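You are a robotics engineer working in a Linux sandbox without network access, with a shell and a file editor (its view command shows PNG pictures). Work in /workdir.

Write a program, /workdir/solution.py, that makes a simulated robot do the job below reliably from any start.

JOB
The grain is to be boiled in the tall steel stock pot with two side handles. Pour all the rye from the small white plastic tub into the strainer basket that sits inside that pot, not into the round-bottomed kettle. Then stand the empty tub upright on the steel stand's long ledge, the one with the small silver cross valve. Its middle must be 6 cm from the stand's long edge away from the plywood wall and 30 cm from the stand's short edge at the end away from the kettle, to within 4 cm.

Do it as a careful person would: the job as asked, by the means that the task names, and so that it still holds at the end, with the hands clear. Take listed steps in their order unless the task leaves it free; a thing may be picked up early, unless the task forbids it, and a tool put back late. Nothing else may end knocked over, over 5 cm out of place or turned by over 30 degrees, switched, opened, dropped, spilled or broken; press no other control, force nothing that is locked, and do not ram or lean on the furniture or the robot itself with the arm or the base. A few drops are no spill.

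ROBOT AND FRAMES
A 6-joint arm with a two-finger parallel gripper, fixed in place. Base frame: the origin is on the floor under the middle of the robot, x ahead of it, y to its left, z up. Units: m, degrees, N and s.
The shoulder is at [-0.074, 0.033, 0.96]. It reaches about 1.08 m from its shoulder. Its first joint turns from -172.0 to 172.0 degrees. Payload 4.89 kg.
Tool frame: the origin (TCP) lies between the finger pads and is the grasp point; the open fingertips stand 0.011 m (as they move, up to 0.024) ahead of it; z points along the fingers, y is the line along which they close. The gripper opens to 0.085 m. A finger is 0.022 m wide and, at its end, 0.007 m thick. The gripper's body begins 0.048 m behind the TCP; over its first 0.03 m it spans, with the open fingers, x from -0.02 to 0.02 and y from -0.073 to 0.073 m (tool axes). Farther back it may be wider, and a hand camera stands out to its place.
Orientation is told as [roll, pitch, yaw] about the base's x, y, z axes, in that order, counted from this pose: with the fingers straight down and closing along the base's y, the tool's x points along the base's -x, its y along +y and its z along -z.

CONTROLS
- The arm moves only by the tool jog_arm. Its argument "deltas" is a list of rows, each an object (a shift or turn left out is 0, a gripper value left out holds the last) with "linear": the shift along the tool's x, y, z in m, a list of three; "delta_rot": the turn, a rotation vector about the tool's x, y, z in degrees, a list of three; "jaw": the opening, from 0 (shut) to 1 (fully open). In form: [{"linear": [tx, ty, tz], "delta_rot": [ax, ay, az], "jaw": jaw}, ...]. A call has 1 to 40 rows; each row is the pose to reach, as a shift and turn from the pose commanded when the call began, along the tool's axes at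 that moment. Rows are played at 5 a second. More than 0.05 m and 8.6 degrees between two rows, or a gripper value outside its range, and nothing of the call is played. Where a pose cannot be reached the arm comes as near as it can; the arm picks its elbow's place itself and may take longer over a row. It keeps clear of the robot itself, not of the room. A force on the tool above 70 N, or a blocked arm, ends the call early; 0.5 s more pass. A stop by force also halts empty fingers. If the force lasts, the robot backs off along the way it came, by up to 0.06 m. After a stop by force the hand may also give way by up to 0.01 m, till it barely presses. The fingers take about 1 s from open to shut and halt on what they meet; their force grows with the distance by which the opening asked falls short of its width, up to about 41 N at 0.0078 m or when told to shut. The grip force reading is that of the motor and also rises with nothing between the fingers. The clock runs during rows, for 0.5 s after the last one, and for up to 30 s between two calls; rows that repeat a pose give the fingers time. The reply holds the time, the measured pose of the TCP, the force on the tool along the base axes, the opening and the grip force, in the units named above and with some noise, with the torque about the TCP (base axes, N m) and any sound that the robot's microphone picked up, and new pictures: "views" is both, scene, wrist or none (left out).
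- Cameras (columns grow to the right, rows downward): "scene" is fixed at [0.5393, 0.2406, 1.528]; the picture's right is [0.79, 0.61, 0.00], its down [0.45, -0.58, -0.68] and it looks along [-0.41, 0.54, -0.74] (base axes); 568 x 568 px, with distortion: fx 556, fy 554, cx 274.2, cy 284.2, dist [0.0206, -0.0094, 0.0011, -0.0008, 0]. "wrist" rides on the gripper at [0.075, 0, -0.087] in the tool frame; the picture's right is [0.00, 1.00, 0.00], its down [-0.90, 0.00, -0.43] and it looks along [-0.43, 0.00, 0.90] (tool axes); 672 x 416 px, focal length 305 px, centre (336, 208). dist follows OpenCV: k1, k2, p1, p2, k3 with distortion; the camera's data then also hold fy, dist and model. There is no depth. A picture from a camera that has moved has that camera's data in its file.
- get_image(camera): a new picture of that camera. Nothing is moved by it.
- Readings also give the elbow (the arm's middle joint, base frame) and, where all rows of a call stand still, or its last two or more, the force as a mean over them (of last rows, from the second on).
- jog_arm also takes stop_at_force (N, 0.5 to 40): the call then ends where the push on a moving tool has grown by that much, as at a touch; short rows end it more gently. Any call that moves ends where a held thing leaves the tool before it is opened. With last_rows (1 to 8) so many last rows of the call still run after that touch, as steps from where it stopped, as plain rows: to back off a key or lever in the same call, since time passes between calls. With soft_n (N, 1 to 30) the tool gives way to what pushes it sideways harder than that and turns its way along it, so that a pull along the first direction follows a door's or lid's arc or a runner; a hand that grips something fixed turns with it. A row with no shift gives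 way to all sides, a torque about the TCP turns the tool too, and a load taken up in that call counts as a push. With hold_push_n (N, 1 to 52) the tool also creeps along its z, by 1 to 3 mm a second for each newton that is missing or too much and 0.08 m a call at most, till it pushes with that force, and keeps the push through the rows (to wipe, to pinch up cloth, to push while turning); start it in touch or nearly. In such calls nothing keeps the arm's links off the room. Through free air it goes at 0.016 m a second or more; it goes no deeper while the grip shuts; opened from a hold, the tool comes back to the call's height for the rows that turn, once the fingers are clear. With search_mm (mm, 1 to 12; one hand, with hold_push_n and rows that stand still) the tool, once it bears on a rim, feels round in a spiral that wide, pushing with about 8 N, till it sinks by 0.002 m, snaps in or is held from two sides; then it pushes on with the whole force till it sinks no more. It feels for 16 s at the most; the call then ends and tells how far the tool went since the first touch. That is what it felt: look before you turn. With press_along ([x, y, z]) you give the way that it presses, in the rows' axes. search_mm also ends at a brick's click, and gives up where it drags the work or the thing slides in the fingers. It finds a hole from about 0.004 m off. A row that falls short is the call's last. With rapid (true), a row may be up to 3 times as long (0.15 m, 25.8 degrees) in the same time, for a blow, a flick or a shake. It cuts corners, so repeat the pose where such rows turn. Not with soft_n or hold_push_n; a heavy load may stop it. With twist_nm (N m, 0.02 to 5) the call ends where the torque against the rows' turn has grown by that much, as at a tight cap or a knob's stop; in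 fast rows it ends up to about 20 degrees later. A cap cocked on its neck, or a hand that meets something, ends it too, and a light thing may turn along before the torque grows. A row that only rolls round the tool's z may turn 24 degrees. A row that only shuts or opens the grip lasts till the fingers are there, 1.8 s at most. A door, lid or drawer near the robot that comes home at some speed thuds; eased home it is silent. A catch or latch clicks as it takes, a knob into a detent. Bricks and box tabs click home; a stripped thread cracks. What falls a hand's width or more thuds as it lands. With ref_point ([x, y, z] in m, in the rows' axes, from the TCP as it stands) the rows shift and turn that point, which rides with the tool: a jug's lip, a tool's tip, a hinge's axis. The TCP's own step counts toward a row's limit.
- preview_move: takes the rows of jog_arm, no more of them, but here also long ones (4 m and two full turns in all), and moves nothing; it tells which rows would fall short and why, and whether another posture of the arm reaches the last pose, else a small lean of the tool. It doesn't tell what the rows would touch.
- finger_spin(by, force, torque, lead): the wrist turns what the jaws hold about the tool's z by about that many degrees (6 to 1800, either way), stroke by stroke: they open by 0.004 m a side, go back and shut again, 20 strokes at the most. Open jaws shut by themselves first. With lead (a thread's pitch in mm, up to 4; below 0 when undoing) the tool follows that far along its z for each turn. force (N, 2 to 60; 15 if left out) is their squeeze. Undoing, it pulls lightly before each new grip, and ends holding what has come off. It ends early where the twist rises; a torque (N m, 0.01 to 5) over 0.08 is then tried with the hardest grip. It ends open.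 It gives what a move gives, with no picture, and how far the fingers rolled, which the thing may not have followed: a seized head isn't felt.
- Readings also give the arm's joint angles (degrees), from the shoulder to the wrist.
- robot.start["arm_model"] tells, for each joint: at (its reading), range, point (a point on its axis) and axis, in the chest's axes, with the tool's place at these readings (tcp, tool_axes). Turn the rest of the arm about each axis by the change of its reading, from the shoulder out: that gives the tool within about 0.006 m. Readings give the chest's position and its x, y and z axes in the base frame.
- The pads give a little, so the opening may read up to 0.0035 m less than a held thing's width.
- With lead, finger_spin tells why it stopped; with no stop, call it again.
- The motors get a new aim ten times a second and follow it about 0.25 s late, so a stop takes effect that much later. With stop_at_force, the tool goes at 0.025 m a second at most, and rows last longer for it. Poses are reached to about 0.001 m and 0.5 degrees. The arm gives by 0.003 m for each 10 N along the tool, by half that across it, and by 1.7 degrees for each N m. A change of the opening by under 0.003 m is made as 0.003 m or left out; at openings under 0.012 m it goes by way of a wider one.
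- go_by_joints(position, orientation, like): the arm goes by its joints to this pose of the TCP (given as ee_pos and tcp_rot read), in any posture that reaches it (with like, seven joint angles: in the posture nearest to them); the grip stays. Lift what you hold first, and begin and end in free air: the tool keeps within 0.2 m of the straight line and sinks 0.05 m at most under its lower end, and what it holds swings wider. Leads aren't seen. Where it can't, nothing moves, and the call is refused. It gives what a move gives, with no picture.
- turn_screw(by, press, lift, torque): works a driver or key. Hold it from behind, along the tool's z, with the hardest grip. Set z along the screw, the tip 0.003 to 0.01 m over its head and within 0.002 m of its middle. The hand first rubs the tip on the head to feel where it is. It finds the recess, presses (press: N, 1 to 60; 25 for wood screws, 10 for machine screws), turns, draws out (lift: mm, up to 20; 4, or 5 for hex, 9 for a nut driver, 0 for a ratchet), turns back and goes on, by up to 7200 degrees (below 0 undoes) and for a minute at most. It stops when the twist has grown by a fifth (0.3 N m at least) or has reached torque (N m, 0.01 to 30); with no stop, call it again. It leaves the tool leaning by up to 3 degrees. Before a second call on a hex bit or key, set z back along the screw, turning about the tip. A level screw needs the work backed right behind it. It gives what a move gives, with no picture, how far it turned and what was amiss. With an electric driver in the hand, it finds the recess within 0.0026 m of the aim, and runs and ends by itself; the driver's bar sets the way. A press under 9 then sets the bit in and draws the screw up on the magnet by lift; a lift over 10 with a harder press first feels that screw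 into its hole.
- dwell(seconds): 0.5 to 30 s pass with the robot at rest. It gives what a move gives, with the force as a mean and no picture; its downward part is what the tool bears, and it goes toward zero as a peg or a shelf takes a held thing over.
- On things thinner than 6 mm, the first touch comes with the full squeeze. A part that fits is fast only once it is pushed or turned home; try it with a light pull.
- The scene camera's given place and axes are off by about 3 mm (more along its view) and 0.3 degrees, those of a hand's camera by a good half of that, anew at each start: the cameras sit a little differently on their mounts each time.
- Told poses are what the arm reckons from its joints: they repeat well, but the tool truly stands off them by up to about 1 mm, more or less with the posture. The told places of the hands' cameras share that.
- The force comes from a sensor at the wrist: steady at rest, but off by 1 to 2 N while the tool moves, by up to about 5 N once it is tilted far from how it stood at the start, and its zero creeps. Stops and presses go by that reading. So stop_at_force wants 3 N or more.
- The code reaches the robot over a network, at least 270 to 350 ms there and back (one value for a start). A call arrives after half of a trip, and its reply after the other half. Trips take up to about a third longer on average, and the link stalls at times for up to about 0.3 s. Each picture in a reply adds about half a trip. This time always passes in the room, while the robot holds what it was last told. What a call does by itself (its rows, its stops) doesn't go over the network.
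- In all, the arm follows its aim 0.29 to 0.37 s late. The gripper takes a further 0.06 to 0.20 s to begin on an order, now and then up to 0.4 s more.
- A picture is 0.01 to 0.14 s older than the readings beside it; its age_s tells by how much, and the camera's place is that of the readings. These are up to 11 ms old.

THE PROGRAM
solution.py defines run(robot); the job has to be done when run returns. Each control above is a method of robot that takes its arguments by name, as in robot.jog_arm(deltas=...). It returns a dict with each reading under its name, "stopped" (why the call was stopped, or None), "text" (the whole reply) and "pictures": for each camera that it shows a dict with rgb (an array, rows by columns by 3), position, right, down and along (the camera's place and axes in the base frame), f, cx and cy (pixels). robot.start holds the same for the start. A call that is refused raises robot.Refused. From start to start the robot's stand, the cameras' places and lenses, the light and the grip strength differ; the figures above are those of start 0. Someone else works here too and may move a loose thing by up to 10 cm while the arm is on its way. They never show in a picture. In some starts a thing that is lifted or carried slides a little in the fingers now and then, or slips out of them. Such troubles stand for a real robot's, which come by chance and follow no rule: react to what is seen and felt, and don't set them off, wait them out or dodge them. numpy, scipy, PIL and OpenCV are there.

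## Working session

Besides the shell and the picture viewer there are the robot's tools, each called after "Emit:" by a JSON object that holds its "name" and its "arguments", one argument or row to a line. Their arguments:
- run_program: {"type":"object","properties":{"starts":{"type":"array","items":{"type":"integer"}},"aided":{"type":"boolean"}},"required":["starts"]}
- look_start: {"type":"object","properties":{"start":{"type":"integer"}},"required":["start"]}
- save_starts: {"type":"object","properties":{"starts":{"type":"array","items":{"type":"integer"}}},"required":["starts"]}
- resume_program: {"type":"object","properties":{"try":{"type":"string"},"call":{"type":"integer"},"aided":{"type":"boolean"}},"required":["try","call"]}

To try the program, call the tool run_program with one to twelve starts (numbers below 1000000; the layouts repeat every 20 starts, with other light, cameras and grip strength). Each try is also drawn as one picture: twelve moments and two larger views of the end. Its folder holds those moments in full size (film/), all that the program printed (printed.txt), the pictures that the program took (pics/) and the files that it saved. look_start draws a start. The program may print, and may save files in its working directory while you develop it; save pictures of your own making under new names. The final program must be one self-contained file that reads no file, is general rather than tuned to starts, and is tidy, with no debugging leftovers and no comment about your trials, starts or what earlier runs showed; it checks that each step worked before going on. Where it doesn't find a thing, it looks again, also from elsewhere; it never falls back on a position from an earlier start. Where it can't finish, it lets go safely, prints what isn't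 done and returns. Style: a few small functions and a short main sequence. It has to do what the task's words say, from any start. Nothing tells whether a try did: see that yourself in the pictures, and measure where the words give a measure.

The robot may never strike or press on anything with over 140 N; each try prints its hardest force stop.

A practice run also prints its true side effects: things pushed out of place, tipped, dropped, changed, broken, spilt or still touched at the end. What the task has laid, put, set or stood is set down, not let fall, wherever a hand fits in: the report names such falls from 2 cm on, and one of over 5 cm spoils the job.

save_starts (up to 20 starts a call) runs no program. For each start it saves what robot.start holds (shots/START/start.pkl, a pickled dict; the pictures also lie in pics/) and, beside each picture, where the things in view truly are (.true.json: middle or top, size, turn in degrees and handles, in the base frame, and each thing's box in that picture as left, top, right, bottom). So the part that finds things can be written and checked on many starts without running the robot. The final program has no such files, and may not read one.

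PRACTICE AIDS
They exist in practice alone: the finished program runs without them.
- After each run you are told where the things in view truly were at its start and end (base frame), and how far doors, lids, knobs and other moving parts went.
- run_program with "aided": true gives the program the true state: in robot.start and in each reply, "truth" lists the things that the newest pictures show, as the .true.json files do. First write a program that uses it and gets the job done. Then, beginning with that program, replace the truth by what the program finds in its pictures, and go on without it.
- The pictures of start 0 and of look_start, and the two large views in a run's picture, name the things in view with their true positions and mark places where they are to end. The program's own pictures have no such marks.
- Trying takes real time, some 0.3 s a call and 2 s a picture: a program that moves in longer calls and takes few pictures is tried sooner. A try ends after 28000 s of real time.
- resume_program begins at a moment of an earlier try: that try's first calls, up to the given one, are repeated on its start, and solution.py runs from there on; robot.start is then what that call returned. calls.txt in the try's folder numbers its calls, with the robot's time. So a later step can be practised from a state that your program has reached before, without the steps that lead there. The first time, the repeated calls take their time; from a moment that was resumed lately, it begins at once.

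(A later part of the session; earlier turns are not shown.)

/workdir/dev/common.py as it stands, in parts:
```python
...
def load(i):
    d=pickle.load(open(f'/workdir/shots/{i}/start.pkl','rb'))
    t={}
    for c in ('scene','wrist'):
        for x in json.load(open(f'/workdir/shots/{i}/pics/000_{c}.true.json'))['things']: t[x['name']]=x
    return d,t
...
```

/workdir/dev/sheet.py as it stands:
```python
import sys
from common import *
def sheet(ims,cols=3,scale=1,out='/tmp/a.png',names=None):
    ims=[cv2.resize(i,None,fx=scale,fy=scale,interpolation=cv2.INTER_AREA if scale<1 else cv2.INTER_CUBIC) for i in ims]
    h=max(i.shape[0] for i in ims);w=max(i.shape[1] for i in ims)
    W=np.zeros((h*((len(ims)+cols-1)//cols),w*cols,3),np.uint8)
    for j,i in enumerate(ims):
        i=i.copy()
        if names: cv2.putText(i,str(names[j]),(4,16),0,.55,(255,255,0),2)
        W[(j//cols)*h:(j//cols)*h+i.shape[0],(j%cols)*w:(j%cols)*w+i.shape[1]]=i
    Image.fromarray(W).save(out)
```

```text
truly, parts that move: small cross valve turns from 0 (shut) to 180 (open) degrees: 0 at the start, 0 to 0 on the way, 0 at the end; red steam valve turns from 0 (shut) to 180 (open) degrees: 0 at the start, 0 to 0 on the way, 0 at the end; tilting steam kettle turns from 0 (shut) to 95 (open) degrees: 0 at the start, 0 to 0 on the way, 0 at the end; basket bail turns from 0 (shut) to 180 (open) degrees: -0 at the start, -0 to -0 on the way, -0 at the end
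    0.0 F [0.0, 0.0, 0.0] gap 0.0851 0.1   tub [0.457, 0.702, 0.512] rel [-0.229  0.303  0.644] 0
flip     3.6 F [1.0, -1.6, -0.3] gap 0.0851 0.1  
lookA    4.9 F [1.0, -1.3, -0.5] gap 0.0851 0.0   tub [0.457, 0.702, 0.512] rel [-0.263  0.073  0.52 ] 0
lookB    8.7 F [1.2, -1.8, 0.1] gap 0.0851 0.1   tub [0.457, 0.702, 0.512] rel [0.033 0.22  0.47 ] 0
lookC    13.6 F [1.4, -1.6, -0.1] gap 0.0851 0.0   tub [0.457, 0.702, 0.512] rel [-0.072  0.002  0.191] 0
pre      16.2 F [0.5, -1.8, -0.5] gap 0.0851 0.1   tub [0.457, 0.702, 0.512] rel [-0.002  0.     0.091] 0
in       18.9 F [2.5, -1.0, -0.9] gap 0.0851 0.1   tub [0.457, 0.702, 0.512] rel [-0.002 -0.     0.001] 0
held     21.1 F [2.2, -1.7, 2.5] gap 0.0759 24.1   tub [0.457, 0.702, 0.512] rel [-0.002 -0.001  0.002] 0
lift     23.3 F [1.2, -0.8, -1.8] gap 0.0759 23.8   tub [0.456, 0.703, 0.531] rel [-0.002 -0.001  0.002] 0
lift1    25.4 F [1.7, -1.3, -2.1] gap 0.0759 24.1   tub [0.456, 0.702, 0.611] rel [-0.002 -0.001  0.002] 0
out      27.7 F [1.4, -0.9, -1.8] gap 0.0759 24.3   tub [0.515, 0.645, 0.672] rel [-0.001 -0.     0.003] 0
high     31.4 F [1.4, -1.1, -1.0] gap 0.0759 24.2   tub [0.513, 0.644, 0.918] rel [-0.002 -0.001  0.003] 0
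over     37.1 F [2.0, -0.9, -1.3] gap 0.0759 24.3   tub [0.09, 0.75, 0.918] rel [-0.002 -0.     0.003] 0
pour85   45.0 F [1.4, -1.4, -0.8] gap 0.0763 21.3   tub [0.09, 0.75, 0.918] rel [-0.001  0.001  0.003] 81
pour120  49.2 F [1.7, -1.4, -0.3] gap 0.0763 20.0   tub [0.09, 0.749, 0.919] rel [-0.     0.001  0.003] 113
pour160  53.7 F [0.9, -2.4, -0.5] gap 0.0763 20.7   tub [0.09, 0.749, 0.919] rel [-0.     0.001  0.002] 144
back     61.3 F [1.4, -2.1, -1.3] gap 0.0763 20.5   tub [0.091, 0.749, 0.918] rel [-0.001  0.     0.003] 0
above    66.6 F [0.5, -2.0, -0.9] gap 0.0763 20.2   tub [0.406, 0.522, 0.919] rel [-0.001  0.     0.003] 0
mid      70.5 F [1.9, -2.4, -0.7] gap 0.0763 20.4   tub [0.391, 0.537, 0.642] rel [-0.001 -0.     0.003] 0
low      73.6 F [1.7, -1.9, -1.2] gap 0.0763 19.8   tub [0.341, 0.586, 0.543] rel [-0.001 -0.     0.003] 0
down     76.9 F [1.7, -1.5, 0.6] gap 0.0763 20.3 stopped in row 11: the force on the tool changed by as much as was ask  tub [0.341, 0.585, 0.512] rel [-0.001 -0.001  0.002] 0
open     78.9 F [2.0, -1.8, -0.4] gap 0.0851 0.0  
away     81.0 F [1.2, -1.6, -1.0] gap 0.0851 0.1   tub [0.341, 0.585, 0.512] rel [-0.001 -0.001  0.102] 0
up       84.1 F [1.6, -0.8, -1.3] gap 0.0851 0.1   tub [0.341, 0.585, 0.512] rel [-0.091 -0.002  0.236] 0

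start 5: the program ran to its end; ended at 86 s after 23 calls; force stops 0; side effects: none; picture: runs/005_start5/film.png
truly, at the start (base frame, m): rye tub middle [0.422, 0.738, 0.512], turned -45.0 degrees; big strainer basket middle [0.056, 0.783, 0.552], turned -45.0 degrees
truly, at the end (base frame, m): rye tub middle [0.307, 0.623, 0.512], turned -26.0 degrees; big strainer basket middle [0.056, 0.783, 0.552], turned -45.0 degrees; kettle stand ledge top [0.422, 0.738, 0.452], turned -45.0 degrees; small cross valve middle [0.216, 0.525, 0.508], turned to 0.0 degrees (shut 0.0, open 180.0); big stock pot middle [0.056, 0.783, 0.564], turned -12.0 degrees
truly, parts that move: small cross valve turns from 0 (shut) to 180 (open) degrees: 0 at the start, 0 to 0 on the way, 0 at the end; red steam valve turns from 0 (shut) to 180 (open) degrees: 0 at the start, 0 to 0 on the way, 0 at the end; tilting steam kettle turns from 0 (shut) to 95 (open) degrees: 0 at the start, 0 to 0 on the way, 0 at the end; basket bail turns from 0 (shut) to 180 (open) degrees: -0 at the start, -0 to -0 on the way, -0 at the end
start    0.0 F [0.0, 0.0, 0.0] gap 0.0853 0.0   tub [0.422, 0.738, 0.512] rel [0.046 0.377 0.565] 0
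flip     3.7 F [2.1, 1.9, -1.7] gap 0.0853 0.1  
lookA    4.9 F [2.6, 1.6, -1.4] gap 0.0853 0.2   tub [0.422, 0.738, 0.512] rel [-0.262  0.072  0.52 ] 0
lookB    8.8 F [2.2, 0.8, -0.5] gap 0.0853 0.0   tub [0.422, 0.738, 0.512] rel [0.032 0.222 0.469] 0
lookC    13.7 F [2.2, 1.7, -2.5] gap 0.0853 0.0   tub [0.422, 0.738, 0.512] rel [-0.073  0.002  0.191] 0
pre      16.4 F [2.7, 2.5, -2.5] gap 0.0853 0.0   tub [0.422, 0.738, 0.512] rel [-0.002 -0.     0.092] 0
in       19.1 F [2.3, 2.0, -3.7] gap 0.0853 0.2   tub [0.422, 0.738, 0.512] rel [-0.002  0.     0.001] 0
held     21.9 F [2.5, 1.5, -0.5] gap 0.076 32.1   tub [0.422, 0.738, 0.512] rel [-0.002  0.     0.002] 0
lift     24.3 F [2.8, 2.8, -5.6] gap 0.076 32.3   tub [0.422, 0.739, 0.53] rel [-0.003  0.     0.002] 0
lift1    27.1 F [2.4, 3.0, -5.1] gap 0.076 26.2   tub [0.422, 0.738, 0.613] rel [-0.001  0.     0.001] 0
out      29.4 F [2.5, 3.0, -4.9] gap 0.076 26.5   tub [0.48, 0.68, 0.672] rel [-0.002 -0.     0.002] 0
high     33.1 F [2.4, 2.5, -5.6] gap 0.076 27.4   tub [0.48, 0.68, 0.918] rel [-0.001 -0.     0.002] 0
over     38.9 F [3.4, 2.5, -5.2] gap 0.076 26.7   tub [0.057, 0.787, 0.92] rel [-0.001 -0.     0.002] 1
pour85   46.1 F [2.5, 2.5, -5.1] gap 0.076 27.2   tub [0.054, 0.785, 0.919] rel [-0.001  0.     0.002] 82
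pour120  50.3 F [2.5, 2.2, -3.6] gap 0.076 25.6   tub [0.056, 0.785, 0.92] rel [-0.001 -0.     0.002] 114
pour160  54.6 F [2.7, 2.7, -3.7] gap 0.0756 23.9   tub [0.056, 0.785, 0.92] rel [-0.    -0.     0.002] 144
back     62.1 F [2.1, 2.4, -3.1] gap 0.0756 23.8   tub [0.055, 0.785, 0.919] rel [-0.     0.     0.003] 1
above    67.4 F [1.3, 3.4, -3.0] gap 0.0748 24.4   tub [0.372, 0.562, 0.921] rel [0.    0.    0.004] 0
mid      71.3 F [2.6, 3.1, -2.7] gap 0.0733 18.6   tub [0.356, 0.573, 0.655] rel [ 0.012 -0.001  0.001] 1
low      74.5 F [2.6, 3.3, -3.2] gap 0.0733 19.0   tub [0.306, 0.624, 0.555] rel [0.011 0.    0.001] 0
down     78.4 F [2.2, 3.0, -1.7] gap 0.0733 19.5 stopped in row 15: the force on the tool changed by as much as was ask  tub [0.307, 0.623, 0.512] rel [ 0.012 -0.     0.   ] 0
open     80.3 F [2.3, 2.5, -2.2] gap 0.0853 0.0  
away     82.3 F [2.1, 3.1, -2.4] gap 0.0853 0.1   tub [0.307, 0.623, 0.512] rel [0.012 0.001 0.101] 0
up       85.5 F [2.3, 1.2, -2.3] gap 0.0853 0.0   tub [0.307, 0.623, 0.512] rel [-0.081 -0.001  0.229] 0

start 6: the program ran to its end; ended at 82 s after 23 calls; force stops 0; side effects: none; picture: runs/005_start6/film.png
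truly, at the start (base frame, m): rye tub middle [0.386, 0.773, 0.512], turned -45.0 degrees; big strainer basket middle [0.02, 0.818, 0.552], turned -45.0 degrees; kettle stand ledge top [0.386, 0.773, 0.452], turned -45.0 degrees
truly, at the end (base frame, m): rye tub middle [0.271, 0.656, 0.512], turned -37.0 degrees; big strainer basket middle [0.02, 0.818, 0.552], turned -45.0 degrees; kettle stand ledge top [0.386, 0.773, 0.452], turned -45.0 degrees; small cross valve middle [0.18, 0.561, 0.508], turned to 0.0 degrees (shut 0.0, open 180.0); big stock pot middle [0.02, 0.818, 0.564], turned -12.0 degrees
truly, parts that move: small cross valve turns from 0 (shut) to 180 (open) degrees: 0 at the start, 0 to 0 on the way, 0 at the end; red steam valve turns from 0 (shut) to 180 (open) degrees: 0 at the start, 0 to 0 on the way, 0 at the end; tilting steam kettle turns from 0 (shut) to 95 (open) degrees: 0 at the start, 0 to 0 on the way, 0 at the end; basket bail turns from 0 (shut) to 180 (open) degrees: -0 at the start, -0 to -0 on the way, -0 at the end
start    0.0 F [0.0, 0.0, 0.0] gap 0.0852 0.0   tub [0.386, 0.773, 0.512] rel [-0.143  0.268  0.639] 0
flip     3.4 F [1.1, 1.8, -0.6] gap 0.0852 0.3  
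lookA    4.5 F [1.9, 2.1, -0.4] gap 0.0852 0.0   tub [0.386, 0.773, 0.512] rel [-0.265  0.071  0.52 ] 0
lookB    8.3 F [1.9, 0.8, -0.1] gap 0.0852 0.2   tub [0.386, 0.773, 0.512] rel [0.034 0.219 0.471] 0
lookC    13.2 F [0.8, 1.3, -1.0] gap 0.0852 0.0   tub [0.386, 0.773, 0.512] rel [-0.071  0.002  0.191] 0
pre      15.8 F [2.4, 1.8, -0.7] gap 0.0852 0.2   tub [0.386, 0.773, 0.512] rel [-0.002 -0.001  0.091] 0
in       18.4 F [1.5, 1.2, -0.1] gap 0.0852 0.1   tub [0.386, 0.773, 0.512] rel [-0.001  0.001  0.002] 0
held     20.4 F [1.9, 0.7, -0.3] gap 0.076 25.5   tub [0.387, 0.774, 0.512] rel [-0.002  0.     0.003] 0
lift     22.7 F [1.1, 2.6, -1.8] gap 0.076 25.7   tub [0.386, 0.774, 0.531] rel [-0.002 -0.     0.002] 0
lift1    24.8 F [1.3, 1.5, -2.3] gap 0.076 25.5   tub [0.386, 0.773, 0.611] rel [-0.002 -0.     0.002] 0
out      27.1 F [1.8, 1.5, -2.4] gap 0.076 25.8   tub [0.444, 0.715, 0.672] rel [-0.002  0.     0.002] 0
high     30.7 F [2.1, 1.9, -1.9] gap 0.076 25.9   tub [0.444, 0.716, 0.917] rel [-0.002  0.     0.002] 0
over     36.3 F [2.2, 1.2, -1.8] gap 0.076 25.7   tub [0.02, 0.821, 0.918] rel [-0.002  0.     0.002] 0
pour85   43.6 F [1.6, 2.0, -2.5] gap 0.076 25.8   tub [0.018, 0.82, 0.919] rel [-0.002  0.     0.002] 82
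pour120  47.6 F [1.6, 2.2, -0.5] gap 0.076 24.4   tub [0.018, 0.82, 0.921] rel [-0.002 -0.     0.003] 114
pour160  51.9 F [0.9, 2.1, -1.6] gap 0.076 24.5   tub [0.02, 0.821, 0.921] rel [-0.002 -0.     0.002] 144
back     59.4 F [2.0, 0.9, -1.3] gap 0.076 24.8   tub [0.019, 0.82, 0.917] rel [-0.002 -0.     0.002] 0
above    64.6 F [1.8, 2.1, -0.9] gap 0.076 24.6   tub [0.334, 0.592, 0.919] rel [-0.002 -0.001  0.003] 0
mid      68.5 F [1.5, 1.5, -1.2] gap 0.076 24.9   tub [0.321, 0.608, 0.641] rel [-0.002  0.     0.003] 0
low      71.5 F [2.2, 1.4, -1.0] gap 0.076 24.4   tub [0.272, 0.656, 0.541] rel [-0.002  0.     0.003] 0
down     74.7 F [2.4, 1.1, 0.7] gap 0.076 24.3 stopped in row 11: the force on the tool changed by as much as was ask  tub [0.27, 0.656, 0.512] rel [-0.002 -0.     0.003] 0
open     76.5 F [2.1, 1.5, -0.9] gap 0.0848 0.0  
away     78.5 F [2.2, 1.5, -0.9] gap 0.0848 0.0   tub [0.271, 0.656, 0.512] rel [-0.002  0.001  0.102] 0
up       81.6 F [1.7, 1.7, -0.6] gap 0.0848 0.0   tub [0.271, 0.656, 0.512] rel [-0.091  0.001  0.235] 0

start 7: the program ran to its end; ended at 86 s after 23 calls; force stops 0; side effects: none; picture: runs/005_start7/film.png
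truly, at the start (base frame, m): rye tub middle [0.457, 0.702, 0.512], turned -45.0 degrees; big strainer basket middle [0.091, 0.747, 0.552], turned -45.0 degrees
truly, at the end (base frame, m): rye tub middle [0.341, 0.587, 0.512], turned -26.0 degrees; big strainer basket middle [0.091, 0.747, 0.552], turned -45.0 degrees; kettle stand ledge top [0.457, 0.702, 0.452], turned -45.0 degrees; small cross valve middle [0.251, 0.49, 0.508], turned to 0.0 degrees (shut 0.0, open 180.0); big stock pot middle [0.091, 0.747, 0.564], turned -12.0 degrees
truly, parts that move: small cross valve turns from 0 (shut) to 180 (open) degrees: 0 at the start, 0 to 0 on the way, 0 at the end; red steam valve turns from 0 (shut) to 180 (open) degrees: 0 at the start, 0 to 0 on the way, 0 at the end; tilting steam kettle turns from 0 (shut) to 95 (open) degrees: 0 at the start, 0 to 0 on the way, 0 at the end; basket bail turns from 0 (shut) to 180 (open) degrees: -0 at the start, -0 to -0 on the way, -0 at the end
start    0.0 F [0.0, 0.0, 0.0] gap 0.0853 0.0   tub [0.457, 0.702, 0.512] rel [-0.147  0.34   0.603] 0
flip     3.8 F [0.5, 0.8, -0.9] gap 0.0853 0.0  
lookA    5.0 F [0.5, 1.0, -1.3] gap 0.0853 0.0   tub [0.457, 0.702, 0.512] rel [-0.261  0.073  0.52 ] 0
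lookB    8.9 F [0.5, 0.4, -1.2] gap 0.0853 0.1   tub [0.457, 0.702, 0.512] rel [0.032 0.222 0.47 ] 0
lookC    13.8 F [0.6, 0.2, -1.7] gap 0.0853 0.0   tub [0.457, 0.702, 0.512] rel [-0.072  0.001  0.192] 0
pre      16.5 F [0.9, 0.7, -1.3] gap 0.0853 0.1   tub [0.457, 0.702, 0.512] rel [-0.001 -0.001  0.092] 0
in       19.2 F [0.6, 0.5, -1.7] gap 0.0853 0.0   tub [0.457, 0.702, 0.512] rel [-0.002  0.001  0.002] 0
held     22.0 F [0.3, 1.4, 1.0] gap 0.0757 30.6   tub [0.458, 0.703, 0.512] rel [-0.002  0.     0.003] 0
lift     24.4 F [0.5, 0.9, -3.7] gap 0.0757 30.0   tub [0.457, 0.704, 0.531] rel [-0.002  0.     0.003] 1
lift1    26.5 F [0.5, 0.7, -3.6] gap 0.0751 29.2   tub [0.456, 0.703, 0.613] rel [-0.001 -0.     0.002] 0
out      28.8 F [0.0, 0.9, -3.5] gap 0.0751 28.7   tub [0.515, 0.645, 0.672] rel [-0.001  0.     0.003] 0
high     32.6 F [0.4, 0.6, -3.7] gap 0.0744 27.0   tub [0.516, 0.645, 0.918] rel [-0.001 -0.     0.003] 1
over     38.3 F [0.6, 0.3, -3.2] gap 0.0744 27.0   tub [0.091, 0.75, 0.919] rel [-0.001 -0.     0.003] 1
pour85   45.6 F [0.7, 0.8, -3.0] gap 0.0744 26.7   tub [0.09, 0.75, 0.919] rel [-0.001  0.     0.003] 82
pour120  50.4 F [0.6, 0.5, -2.3] gap 0.0749 21.6   tub [0.091, 0.75, 0.92] rel [-0.    -0.     0.002] 114
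pour160  55.0 F [0.7, 0.8, -2.1] gap 0.0749 21.7   tub [0.091, 0.749, 0.92] rel [-0.    -0.     0.002] 145
back     62.5 F [0.2, 0.5, -3.0] gap 0.0741 18.4   tub [0.09, 0.75, 0.923] rel [0.004 0.    0.002] 0
above    67.8 F [0.3, 1.0, -2.9] gap 0.0736 17.7   tub [0.404, 0.522, 0.927] rel [ 0.007 -0.001  0.001] 1
mid      71.8 F [0.4, 0.9, -2.6] gap 0.0736 17.8   tub [0.391, 0.538, 0.651] rel [ 0.008 -0.001  0.002] 0
low      74.9 F [0.6, 0.4, -2.8] gap 0.0736 17.9   tub [0.342, 0.587, 0.551] rel [ 0.007 -0.001  0.001] 0
down     78.5 F [0.6, 0.8, -1.1] gap 0.0736 17.4 stopped in row 13: the force on the tool changed by as much as was ask  tub [0.341, 0.587, 0.512] rel [ 0.008 -0.001  0.002] 0
open     80.5 F [0.6, 0.5, -2.0] gap 0.0853 0.1  
away     82.7 F [0.6, 1.0, -2.7] gap 0.0853 0.0   tub [0.341, 0.587, 0.512] rel [ 0.007 -0.001  0.102] 0
up       85.8 F [0.3, 0.6, -1.9] gap 0.0853 0.1   tub [0.341, 0.587, 0.512] rel [-0.083 -0.001  0.232] 0

start 8: the program ran to its end; ended at 83 s after 23 calls; force stops 0; side effects: none; picture: runs/005_start8/film.png
truly, at the start (base frame, m): rye tub middle [0.422, 0.738, 0.512], turned -45.0 degrees; big strainer basket middle [0.056, 0.783, 0.552], turned -45.0 degrees
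truly, at the end (base frame, m): rye tub middle [0.306, 0.624, 0.512], turned -26.0 degrees; big strainer basket middle [0.056, 0.783, 0.552], turned -45.0 degrees; kettle stand ledge top [0.422, 0.738, 0.452], turned -45.0 degrees; small cross valve middle [0.216, 0.525, 0.508], turned to 0.0 degrees (shut 0.0, open 180.0); big stock pot middle [0.056, 0.783, 0.564], turned -12.0 degrees
truly, parts that move: small cross valve turns from 0 (shut) to 180 (open) degrees: 0 at the start, 0 to 0 on the way, 0 at the end; red steam valve turns from 0 (shut) to 180 (open) degrees: 0 at the start, 0 to 0 on the way, 0 at the end; tilting steam kettle turns from 0 (shut) to 95 (open) degrees: 0 at the start, 0 to 0 on the way, 0 at the end; basket bail turns from 0 (shut) to 180 (open) degrees: -0 at the start, -0 to -0 on the way, -0 at the end
start    0.0 F [0.0, 0.0, 0.0] gap 0.0853 0.0   tub [0.422, 0.738, 0.512] rel [-0.2    0.292  0.562] 0
flip     3.7 F [-2.2, -1.5, 1.3] gap 0.0853 0.0  
lookA    4.8 F [-2.2, -1.7, 0.9] gap 0.0853 0.2   tub [0.422, 0.738, 0.512] rel [-0.262  0.076  0.52 ] 0
lookB    8.6 F [-1.3, -1.6, 0.7] gap 0.0853 0.0   tub [0.422, 0.738, 0.512] rel [0.034 0.22  0.471] 0
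lookC    13.4 F [-2.5, -2.1, 2.4] gap 0.0853 0.0   tub [0.422, 0.738, 0.512] rel [-0.072  0.001  0.191] 0
pre      16.0 F [-2.5, -2.1, 1.8] gap 0.0853 0.1   tub [0.422, 0.738, 0.512] rel [-0.002  0.001  0.092] 0
in       18.6 F [-2.2, -2.4, 1.8] gap 0.0853 0.0   tub [0.422, 0.738, 0.512] rel [-0.002 -0.     0.001] 0
held     20.6 F [-2.6, -3.0, 4.8] gap 0.0764 21.7   tub [0.423, 0.738, 0.512] rel [-0.002  0.     0.002] 0
lift     22.9 F [-2.8, -2.0, -0.3] gap 0.0767 18.7   tub [0.421, 0.738, 0.53] rel [-0.003 -0.001  0.002] 0
lift1    24.9 F [-2.5, -2.0, -0.1] gap 0.0767 18.4   tub [0.422, 0.738, 0.611] rel [-0.003  0.     0.002] 0
out      27.8 F [-2.6, -1.9, -0.2] gap 0.0759 21.5   tub [0.48, 0.681, 0.671] rel [-0.002  0.     0.002] 1
high     31.4 F [-2.3, -2.3, -0.1] gap 0.0748 12.9   tub [0.48, 0.681, 0.919] rel [-0.    -0.     0.002] 1
over     37.0 F [-2.0, -2.1, 0.1] gap 0.0748 13.6   tub [0.055, 0.79, 0.923] rel [ 0.004 -0.     0.005] 1
pour85   44.2 F [-2.6, -2.0, 0.0] gap 0.0748 13.2   tub [0.059, 0.787, 0.919] rel [ 0.003 -0.     0.004] 82
pour120  48.2 F [-2.8, -2.3, 1.6] gap 0.0748 12.6   tub [0.058, 0.788, 0.917] rel [0.003 0.    0.005] 114
pour160  52.5 F [-2.7, -1.9, 1.1] gap 0.0748 12.1   tub [0.057, 0.787, 0.916] rel [ 0.003 -0.     0.005] 145
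back     59.9 F [-2.9, -1.9, 1.7] gap 0.0732 10.8   tub [0.055, 0.788, 0.934] rel [ 0.015 -0.     0.002] 1
above    65.1 F [-3.2, -1.4, 1.9] gap 0.0732 11.0   tub [0.37, 0.561, 0.936] rel [ 0.016 -0.     0.002] 1
mid      69.0 F [-2.9, -1.8, 1.7] gap 0.0729 10.2   tub [0.356, 0.575, 0.663] rel [ 0.02  -0.     0.001] 2
low      72.0 F [-2.2, -2.0, 1.5] gap 0.0724 10.0   tub [0.306, 0.626, 0.567] rel [ 0.024 -0.     0.   ] 2
down     76.3 F [-2.9, -1.5, 1.8] gap 0.0724 9.2   tub [0.306, 0.627, 0.517] rel [0.024 0.    0.001] 2
open     78.1 F [-2.8, -1.8, 2.2] gap 0.0853 0.1  
away     80.0 F [-2.3, -1.7, 1.6] gap 0.0853 0.1   tub [0.306, 0.624, 0.512] rel [ 0.019 -0.     0.099] 0
up       83.0 F [-1.8, -1.7, 0.5] gap 0.0853 0.0   tub [0.306, 0.624, 0.512] rel [-0.074 -0.     0.225] 0

start 9: the program ran to its end; ended at 85 s after 23 calls; force stops 0; side effects: none; picture: runs/005_start9/film.png
truly, at the start (base frame, m): rye tub middle [0.387, 0.773, 0.512], turned -45.0 degrees; big strainer basket middle [0.021, 0.818, 0.552], turned -45.0 degrees
truly, at the end (base frame, m): rye tub middle [0.272, 0.657, 0.512], turned -37.0 degrees; big strainer basket middle [0.021, 0.818, 0.552], turned -45.0 degrees; kettle stand ledge top [0.387, 0.773, 0.452], turned -45.0 degrees; small cross valve middle [0.18, 0.561, 0.508], turned to 0.0 degrees (shut 0.0, open 180.0); big stock pot middle [0.021, 0.818, 0.564], turned -12.0 degrees
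truly, parts that move: small cross valve turns from 0 (shut) to 180 (open) degrees: 0 at the start, 0 to 0 on the way, 0 at the end; tilting steam kettle turns from 0 (shut) to 95 (open) degrees: 0 at the start, 0 to 0 on the way, 0 at the end; basket bail turns from 0 (shut) to 180 (open) degrees: -0 at the start, -0 to -0 on the way, -0 at the end
start    0.0 F [0.0, 0.0, 0.0] gap 0.085 0.1   tub [0.387, 0.773, 0.512] rel [-0.485  0.326  0.597] 0
flip     3.9 F [0.7, 0.2, -2.6] gap 0.085 0.0  
lookA    5.0 F [0.7, 0.0, -2.6] gap 0.085 0.0   tub [0.387, 0.773, 0.512] rel [-0.265  0.072  0.519] 0
lookB    8.9 F [0.8, -0.6, -1.8] gap 0.085 0.1   tub [0.387, 0.773, 0.512] rel [0.038 0.222 0.47 ] 0
lookC    13.8 F [1.1, -1.4, -3.6] gap 0.085 0.1   tub [0.387, 0.773, 0.512] rel [-0.074  0.001  0.192] 0
pre      16.5 F [1.7, -1.1, -3.5] gap 0.085 0.0   tub [0.387, 0.773, 0.512] rel [-0.003 -0.     0.091] 0
in       19.2 F [1.2, -1.2, -3.7] gap 0.085 0.0   tub [0.387, 0.773, 0.512] rel [-0.001 -0.     0.001] 0
held     22.0 F [1.8, -1.3, -2.9] gap 0.076 33.2   tub [0.388, 0.775, 0.512] rel [-0.001  0.001  0.003] 0
lift     24.3 F [1.2, -0.4, -5.2] gap 0.076 32.5   tub [0.388, 0.774, 0.531] rel [-0.002  0.001  0.003] 0
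lift1    26.4 F [1.6, -1.3, -4.7] gap 0.076 33.5   tub [0.387, 0.774, 0.612] rel [-0.002  0.001  0.002] 0
out      28.7 F [1.8, -0.7, -4.6] gap 0.076 33.5   tub [0.446, 0.715, 0.671] rel [-0.001  0.001  0.003] 0
high     32.4 F [1.4, -1.1, -4.9] gap 0.076 33.4   tub [0.445, 0.717, 0.918] rel [-0.002  0.001  0.003] 0
over     38.2 F [1.6, -1.1, -5.3] gap 0.076 33.1   tub [0.021, 0.819, 0.917] rel [-0.001  0.001  0.003] 0
pour85   45.5 F [1.1, -0.9, -4.6] gap 0.076 33.4   tub [0.02, 0.821, 0.92] rel [-0.001 -0.001  0.003] 82
pour120  49.6 F [1.6, -1.2, -4.0] gap 0.076 32.1   tub [0.02, 0.822, 0.921] rel [-0.001 -0.001  0.003] 114
pour160  54.2 F [1.4, -1.0, -3.5] gap 0.076 32.5   tub [0.02, 0.822, 0.922] rel [-0.003 -0.001  0.004] 144
back     61.7 F [1.3, -0.7, -3.3] gap 0.076 31.7   tub [0.021, 0.82, 0.918] rel [-0.001  0.     0.003] 1
above    67.0 F [1.5, -1.3, -3.1] gap 0.076 32.0   tub [0.336, 0.593, 0.919] rel [-0.002  0.     0.003] 0
mid      70.9 F [1.8, -0.8, -3.2] gap 0.076 32.2   tub [0.323, 0.608, 0.641] rel [-0.002  0.     0.003] 0
low      74.0 F [1.6, -1.5, -3.0] gap 0.076 32.3   tub [0.273, 0.657, 0.541] rel [-0.002  0.001  0.002] 0
down     77.2 F [1.2, -1.1, -0.8] gap 0.076 32.1 stopped in row 11: the force on the tool changed by as much as was ask  tub [0.272, 0.657, 0.512] rel [-0.002  0.001  0.003] 0
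open     79.1 F [1.8, -0.8, -2.1] gap 0.085 0.0  
away     81.0 F [1.3, -1.0, -2.6] gap 0.085 0.1   tub [0.272, 0.657, 0.512] rel [-0.002 -0.     0.103] 0
up       84.2 F [0.3, -0.4, -1.4] gap 0.085 0.0   tub [0.272, 0.657, 0.512] rel [-0.091  0.001  0.237] 0

start 10: the program ran to its end; ended at 85 s after 23 calls; force stops 0; side effects: none; picture: runs/005_start10/film.png
truly, at the start (base frame, m): rye tub middle [0.457, 0.702, 0.512], turned -45.0 degrees; big strainer basket middle [0.091, 0.747, 0.552], turned -45.0 degrees
truly, at the end (base frame, m): rye tub middle [0.343, 0.586, 0.512], turned -37.0 degrees; big strainer basket middle [0.091, 0.747, 0.552], turned -45.0 degrees; kettle stand ledge top [0.457, 0.702, 0.452], turned -45.0 degrees; small cross valve middle [0.251, 0.49, 0.508], turned to 0.0 degrees (shut 0.0, open 180.0); big stock pot middle [0.091, 0.747, 0.564], turned -12.0 degrees
truly, parts that move: small cross valve turns from 0 (shut) to 180 (open) degrees: 0 at the start, 0 to 0 on the way, 0 at the end; red steam valve turns from 0 (shut) to 180 (open) degrees: 0 at the start, 0 to 0 on the way, 0 at the end; tilting steam kettle turns from 0 (shut) to 95 (open) degrees: 0 at the start, 0 to 0 on the way, 0 at the end; basket bail turns from 0 (shut) to 180 (open) degrees: -0 at the start, -0 to -0 on the way, -0 at the end
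start    0.0 F [0.0, 0.0, 0.0] gap 0.0852 0.0   tub [0.457, 0.702, 0.512] rel [-0.038  0.316  0.615] 0
flip     3.8 F [-0.7, 0.9, -1.7] gap 0.0852 0.0  
lookA    4.9 F [-0.1, 0.0, -1.7] gap 0.0852 0.1   tub [0.457, 0.702, 0.512] rel [-0.265  0.069  0.518] 0
lookB    8.8 F [0.0, 0.9, -1.1] gap 0.0852 0.1   tub [0.457, 0.702, 0.512] rel [0.033 0.222 0.471] 0
lookC    13.8 F [-0.7, 0.5, -1.1] gap 0.0852 0.2   tub [0.457, 0.702, 0.512] rel [-0.07  -0.     0.192] 0
pre      16.5 F [-0.2, 0.5, -1.6] gap 0.0852 0.0   tub [0.457, 0.702, 0.512] rel [-0.003  0.     0.091] 0
in       19.2 F [-0.3, 0.3, -1.7] gap 0.0852 0.0   tub [0.457, 0.702, 0.512] rel [-0.002 -0.     0.002] 0
held     22.1 F [0.0, 0.4, -1.2] gap 0.0763 25.9   tub [0.457, 0.703, 0.512] rel [-0.001  0.     0.002] 0
lift     24.6 F [-0.1, 0.2, -3.5] gap 0.0763 26.1   tub [0.457, 0.703, 0.532] rel [-0.001 -0.     0.002] 0
lift1    26.7 F [-0.8, 0.6, -3.0] gap 0.0763 25.9   tub [0.457, 0.703, 0.612] rel [-0.001  0.     0.003] 1
out      29.1 F [0.0, 1.3, -3.1] gap 0.0763 26.0   tub [0.515, 0.645, 0.672] rel [-0.002 -0.     0.003] 0
high     32.8 F [-0.4, 1.1, -2.9] gap 0.0763 25.7   tub [0.515, 0.645, 0.918] rel [-0.001  0.     0.002] 0
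over     38.5 F [-0.5, 0.5, -2.6] gap 0.0763 26.0   tub [0.091, 0.749, 0.917] rel [-0.001  0.     0.002] 0
pour85   45.8 F [-0.2, 0.6, -3.0] gap 0.0763 26.5   tub [0.089, 0.75, 0.92] rel [-0.002 -0.     0.003] 81
pour120  49.9 F [-0.6, 0.2, -2.0] gap 0.0763 25.4   tub [0.09, 0.75, 0.92] rel [-0.001 -0.     0.003] 113
pour160  54.5 F [-0.8, 0.3, -2.2] gap 0.0763 25.5   tub [0.09, 0.75, 0.921] rel [-0.002  0.     0.003] 144
back     62.0 F [0.3, 0.0, -2.3] gap 0.0763 25.4   tub [0.09, 0.749, 0.918] rel [-0.001 -0.     0.003] 0
above    67.3 F [-0.2, 0.6, -1.9] gap 0.0763 24.6   tub [0.406, 0.523, 0.919] rel [-0.001  0.     0.003] 0
mid      71.3 F [-0.3, 0.0, -1.7] gap 0.0763 25.3   tub [0.393, 0.537, 0.642] rel [-0.001  0.     0.003] 0
low      74.4 F [0.0, 0.4, -1.6] gap 0.0763 24.5   tub [0.342, 0.586, 0.542] rel [-0.002  0.     0.003] 0
down     77.8 F [-0.3, 0.6, 0.1] gap 0.0763 25.2 stopped in row 11: the force on the tool changed by as much as was ask  tub [0.342, 0.586, 0.512] rel [-0.001 -0.     0.003] 0
open     79.8 F [0.2, 0.2, -1.7] gap 0.0852 0.1  
away     81.8 F [-0.5, 0.9, -1.3] gap 0.0852 0.0   tub [0.343, 0.586, 0.512] rel [-0.001  0.001  0.103] 0
up       84.9 F [-0.2, 1.3, -0.9] gap 0.0852 0.0   tub [0.343, 0.586, 0.512] rel [-0.091  0.     0.237] 0

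start 11: the program ran to its end; ended at 82 s after 23 calls; force stops 0; side effects: none; picture: runs/005_start11/film.png
truly, at the start (base frame, m): rye tub middle [0.422, 0.738, 0.512], turned -45.0 degrees; big strainer basket middle [0.056, 0.783, 0.552], turned -45.0 degrees
truly, at the end (base frame, m): rye tub middle [0.308, 0.621, 0.512], turned -37.0 degrees; big strainer basket middle [0.056, 0.783, 0.552], turned -45.0 degrees; kettle stand ledge top [0.422, 0.738, 0.452], turned -45.0 degrees; small cross valve middle [0.216, 0.525, 0.508], turned to 0.0 degrees (shut 0.0, open 180.0); big stock pot middle [0.056, 0.783, 0.564], turned -12.0 degrees
truly, parts that move: small cross valve turns from 0 (shut) to 180 (open) degrees: 0 at the start, 0 to 0 on the way, 0 at the end; red steam valve turns from 0 (shut) to 180 (open) degrees: 0 at the start, 0 to 0 on the way, 0 at the end; tilting steam kettle turns from 0 (shut) to 95 (open) degrees: 0 at the start, 0 to 0 on the way, 0 at the end; basket bail turns from 0 (shut) to 180 (open) degrees: -0 at the start, -0 to -0 on the way, -0 at the end
start    0.0 F [0.0, 0.0, 0.0] gap 0.0852 0.0   tub [0.422, 0.738, 0.512] rel [0.003 0.504 0.57 ] 0
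flip     3.6 F [-0.3, 1.4, 1.7] gap 0.0852 0.0  
lookA    4.8 F [-0.6, 1.2, 1.4] gap 0.0852 0.2   tub [0.422, 0.738, 0.512] rel [-0.265  0.075  0.519] 0
lookB    8.6 F [-0.7, 1.1, 1.0] gap 0.0852 0.1   tub [0.422, 0.738, 0.512] rel [0.034 0.217 0.472] 0
lookC    13.4 F [-0.7, 0.8, 1.7] gap 0.0852 0.2   tub [0.422, 0.738, 0.512] rel [-0.07   0.003  0.191] 0
pre      16.0 F [-0.6, 0.9, 2.2] gap 0.0852 0.1   tub [0.422, 0.738, 0.512] rel [-0.003 -0.001  0.091] 0
in       18.6 F [-0.6, 0.6, 2.1] gap 0.0852 0.1   tub [0.422, 0.738, 0.512] rel [-0.002  0.     0.002] 0
held     21.3 F [-0.9, 0.4, 5.1] gap 0.076 22.9   tub [0.423, 0.739, 0.512] rel [-0.002  0.001  0.002] 0
lift     23.6 F [-0.3, 0.9, 0.1] gap 0.076 23.8   tub [0.422, 0.738, 0.53] rel [-0.003  0.     0.002] 0
lift1    25.6 F [-0.8, 1.0, 0.4] gap 0.076 23.8   tub [0.423, 0.739, 0.612] rel [-0.002  0.     0.002] 1
out      27.9 F [-1.0, 1.4, 0.7] gap 0.076 23.4   tub [0.48, 0.68, 0.67] rel [-0.003  0.001  0.002] 0
high     31.5 F [-0.7, 1.0, 0.1] gap 0.076 23.9   tub [0.48, 0.681, 0.917] rel [-0.003  0.     0.002] 0
over     37.1 F [-0.4, 1.1, 0.9] gap 0.076 23.8   tub [0.056, 0.784, 0.917] rel [-0.002  0.     0.003] 0
pour85   44.3 F [-0.8, 1.2, 0.8] gap 0.076 24.0   tub [0.054, 0.785, 0.919] rel [-0.002  0.     0.002] 81
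pour120  48.4 F [-0.5, 0.8, 1.3] gap 0.076 22.8   tub [0.055, 0.786, 0.92] rel [-0.001 -0.     0.002] 114
pour160  52.6 F [-0.2, 1.4, 2.2] gap 0.076 22.5   tub [0.056, 0.786, 0.921] rel [-0.001 -0.001  0.003] 144
back     60.1 F [-0.6, 1.1, 1.8] gap 0.076 23.0   tub [0.056, 0.785, 0.917] rel [-0.002  0.     0.003] 1
above    65.3 F [-1.5, 1.0, 1.7] gap 0.076 23.1   tub [0.371, 0.558, 0.918] rel [-0.002 -0.     0.002] 0
mid      69.2 F [-0.7, 1.3, 2.1] gap 0.076 23.0   tub [0.359, 0.571, 0.642] rel [-0.002  0.001  0.002] 0
low      72.2 F [-0.6, 0.6, 1.8] gap 0.076 22.6   tub [0.308, 0.621, 0.541] rel [-0.002  0.001  0.002] 0
down     75.3 F [-0.7, 1.2, 3.3] gap 0.076 23.2 stopped in row 11: the force on the tool changed by as much as was ask  tub [0.308, 0.621, 0.512] rel [-0.002  0.     0.002] 0
open     77.1 F [-0.7, 1.0, 2.3] gap 0.0852 0.1  
away     79.0 F [-0.5, 1.5, 2.1] gap 0.0852 0.1   tub [0.308, 0.621, 0.512] rel [-0.003  0.001  0.102] 0
up       82.1 F [-0.8, 1.5, 0.8] gap 0.0852 0.0   tub [0.308, 0.621, 0.512] rel [-0.092  0.001  0.235] 0

start 12: the program ran to its end; ended at 84 s after 23 calls; force stops 0; side effects: none; picture: runs/005_start12/film.png
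truly, at the start (base frame, m): rye tub middle [0.386, 0.773, 0.512], turned -45.0 degrees; big strainer basket middle [0.02, 0.818, 0.552], turned -45.0 degrees; kettle stand ledge top [0.386, 0.773, 0.452], turned -45.0 degrees
truly, at the end (base frame, m): rye tub middle [0.271, 0.658, 0.512], turned -26.0 degrees; big strainer basket middle [0.02, 0.818, 0.552], turned -45.0 degrees; kettle stand ledge top [0.386, 0.773, 0.452], turned -45.0 degrees; small cross valve middle [0.18, 0.561, 0.508], turned to 0.0 degrees (shut 0.0, open 180.0); big stock pot middle [0.02, 0.818, 0.564], turned -12.0 degrees
truly, parts that move: small cross valve turns from 0 (shut) to 180 (open) degrees: 0 at the start, 0 to 0 on the way, 0 at the end; red steam valve turns from 0 (shut) to 180 (open) degrees: 0 at the start, 0 to 0 on the way, 0 at the end; tilting steam kettle turns from 0 (shut) to 95 (open) degrees: 0 at the start, 0 to 0 on the way, 0 at the end; basket bail turns from 0 (shut) to 180 (open) degrees: -0 at the start, -0 to -0 on the way, -0 at the end
start    0.0 F [0.0, 0.0, 0.0] gap 0.0853 0.1   tub [0.386, 0.773, 0.512] rel [0.126 0.44  0.599] 0
flip     3.4 F [-0.2, -0.6, -1.3] gap 0.0853 0.1  
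lookA    4.6 F [0.0, -0.6, -1.4] gap 0.0853 0.1   tub [0.386, 0.773, 0.512] rel [-0.263  0.074  0.519] 0
lookB    8.5 F [-0.3, -0.6, -1.4] gap 0.0853 0.1   tub [0.386, 0.773, 0.512] rel [0.035 0.222 0.47 ] 0
lookC    13.4 F [-0.2, -0.7, -1.4] gap 0.0853 0.2   tub [0.386, 0.773, 0.512] rel [-0.072  0.     0.191] 0
pre      16.1 F [-0.6, -0.3, -1.2] gap 0.0853 0.2   tub [0.386, 0.773, 0.512] rel [-0.002  0.001  0.091] 0
in       18.9 F [-0.1, -0.6, -1.7] gap 0.0853 0.0   tub [0.386, 0.773, 0.512] rel [-0.002  0.     0.002] 0
held     21.0 F [0.0, -2.1, 1.2] gap 0.076 33.9   tub [0.386, 0.773, 0.512] rel [-0.002 -0.     0.003] 0
lift     23.3 F [-0.2, -0.6, -3.2] gap 0.076 33.6   tub [0.386, 0.775, 0.53] rel [-0.002  0.     0.003] 0
lift1    25.5 F [-0.2, -0.4, -3.4] gap 0.076 33.7   tub [0.386, 0.774, 0.611] rel [-0.002  0.     0.003] 0
out      27.8 F [-0.4, -0.2, -3.1] gap 0.076 33.9   tub [0.444, 0.716, 0.672] rel [-0.002  0.     0.003] 0
high     31.7 F [-0.5, -0.4, -3.2] gap 0.0756 32.7   tub [0.444, 0.717, 0.918] rel [-0.001 -0.     0.003] 0
over     37.4 F [0.0, -0.4, -3.0] gap 0.0745 23.1   tub [0.02, 0.821, 0.921] rel [0.001 0.001 0.003] 0
pour85   44.7 F [-0.3, -0.3, -2.6] gap 0.0745 23.9   tub [0.021, 0.821, 0.919] rel [0.001 0.001 0.003] 81
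pour120  48.9 F [-0.5, -0.3, -1.6] gap 0.0745 21.8   tub [0.021, 0.821, 0.919] rel [0.001 0.    0.003] 114
pour160  53.2 F [-0.2, -0.7, -1.5] gap 0.0742 20.9   tub [0.022, 0.819, 0.914] rel [ 0.006 -0.     0.002] 144
back     60.7 F [-0.3, -0.6, -2.0] gap 0.0742 20.7   tub [0.019, 0.822, 0.924] rel [0.005 0.    0.003] 0
above    66.0 F [-0.5, -0.3, -2.2] gap 0.0742 19.7   tub [0.335, 0.595, 0.924] rel [0.005 0.    0.003] 0
mid      70.0 F [-0.2, -0.2, -1.9] gap 0.0742 20.3   tub [0.32, 0.609, 0.648] rel [0.005 0.    0.003] 0
low      73.1 F [-0.3, -0.3, -1.8] gap 0.0742 20.5   tub [0.27, 0.659, 0.549] rel [ 0.005 -0.     0.002] 0
down     76.7 F [-0.1, 0.1, -1.7] gap 0.0742 20.4 stopped in row 13: the force on the tool changed by as much as was ask  tub [0.271, 0.659, 0.512] rel [ 0.006 -0.     0.003] 0
open     78.6 F [-0.3, -0.5, -1.5] gap 0.085 0.0  
away     80.6 F [-0.6, 0.0, -1.9] gap 0.085 0.0   tub [0.271, 0.658, 0.512] rel [ 0.005 -0.001  0.102] 0
up       83.7 F [-0.4, -0.5, -1.4] gap 0.085 0.0   tub [0.271, 0.658, 0.512] rel [-0.085 -0.001  0.233] 0
```

```bash
cd /workdir/dev; python3 -c "
from sheet import *
S=[(8,'lookA'),(1,'lookA'),(7,'lookA'),(8,'lookB'),(1,'lookB'),(7,'lookB'),(7,'lookC'),(7,'pre'),(8,'in'),(8,'pour120'),(8,'low'),(8,'up')]
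ims=[dict(pickle.load(open(f'../runs/005_start{s}/log.pkl','rb')))[n]['pictures']['wrist']['rgb'] for s,n in S]
sheet(ims,names=S,scale=.75)
"
```

```text
(no output)
```

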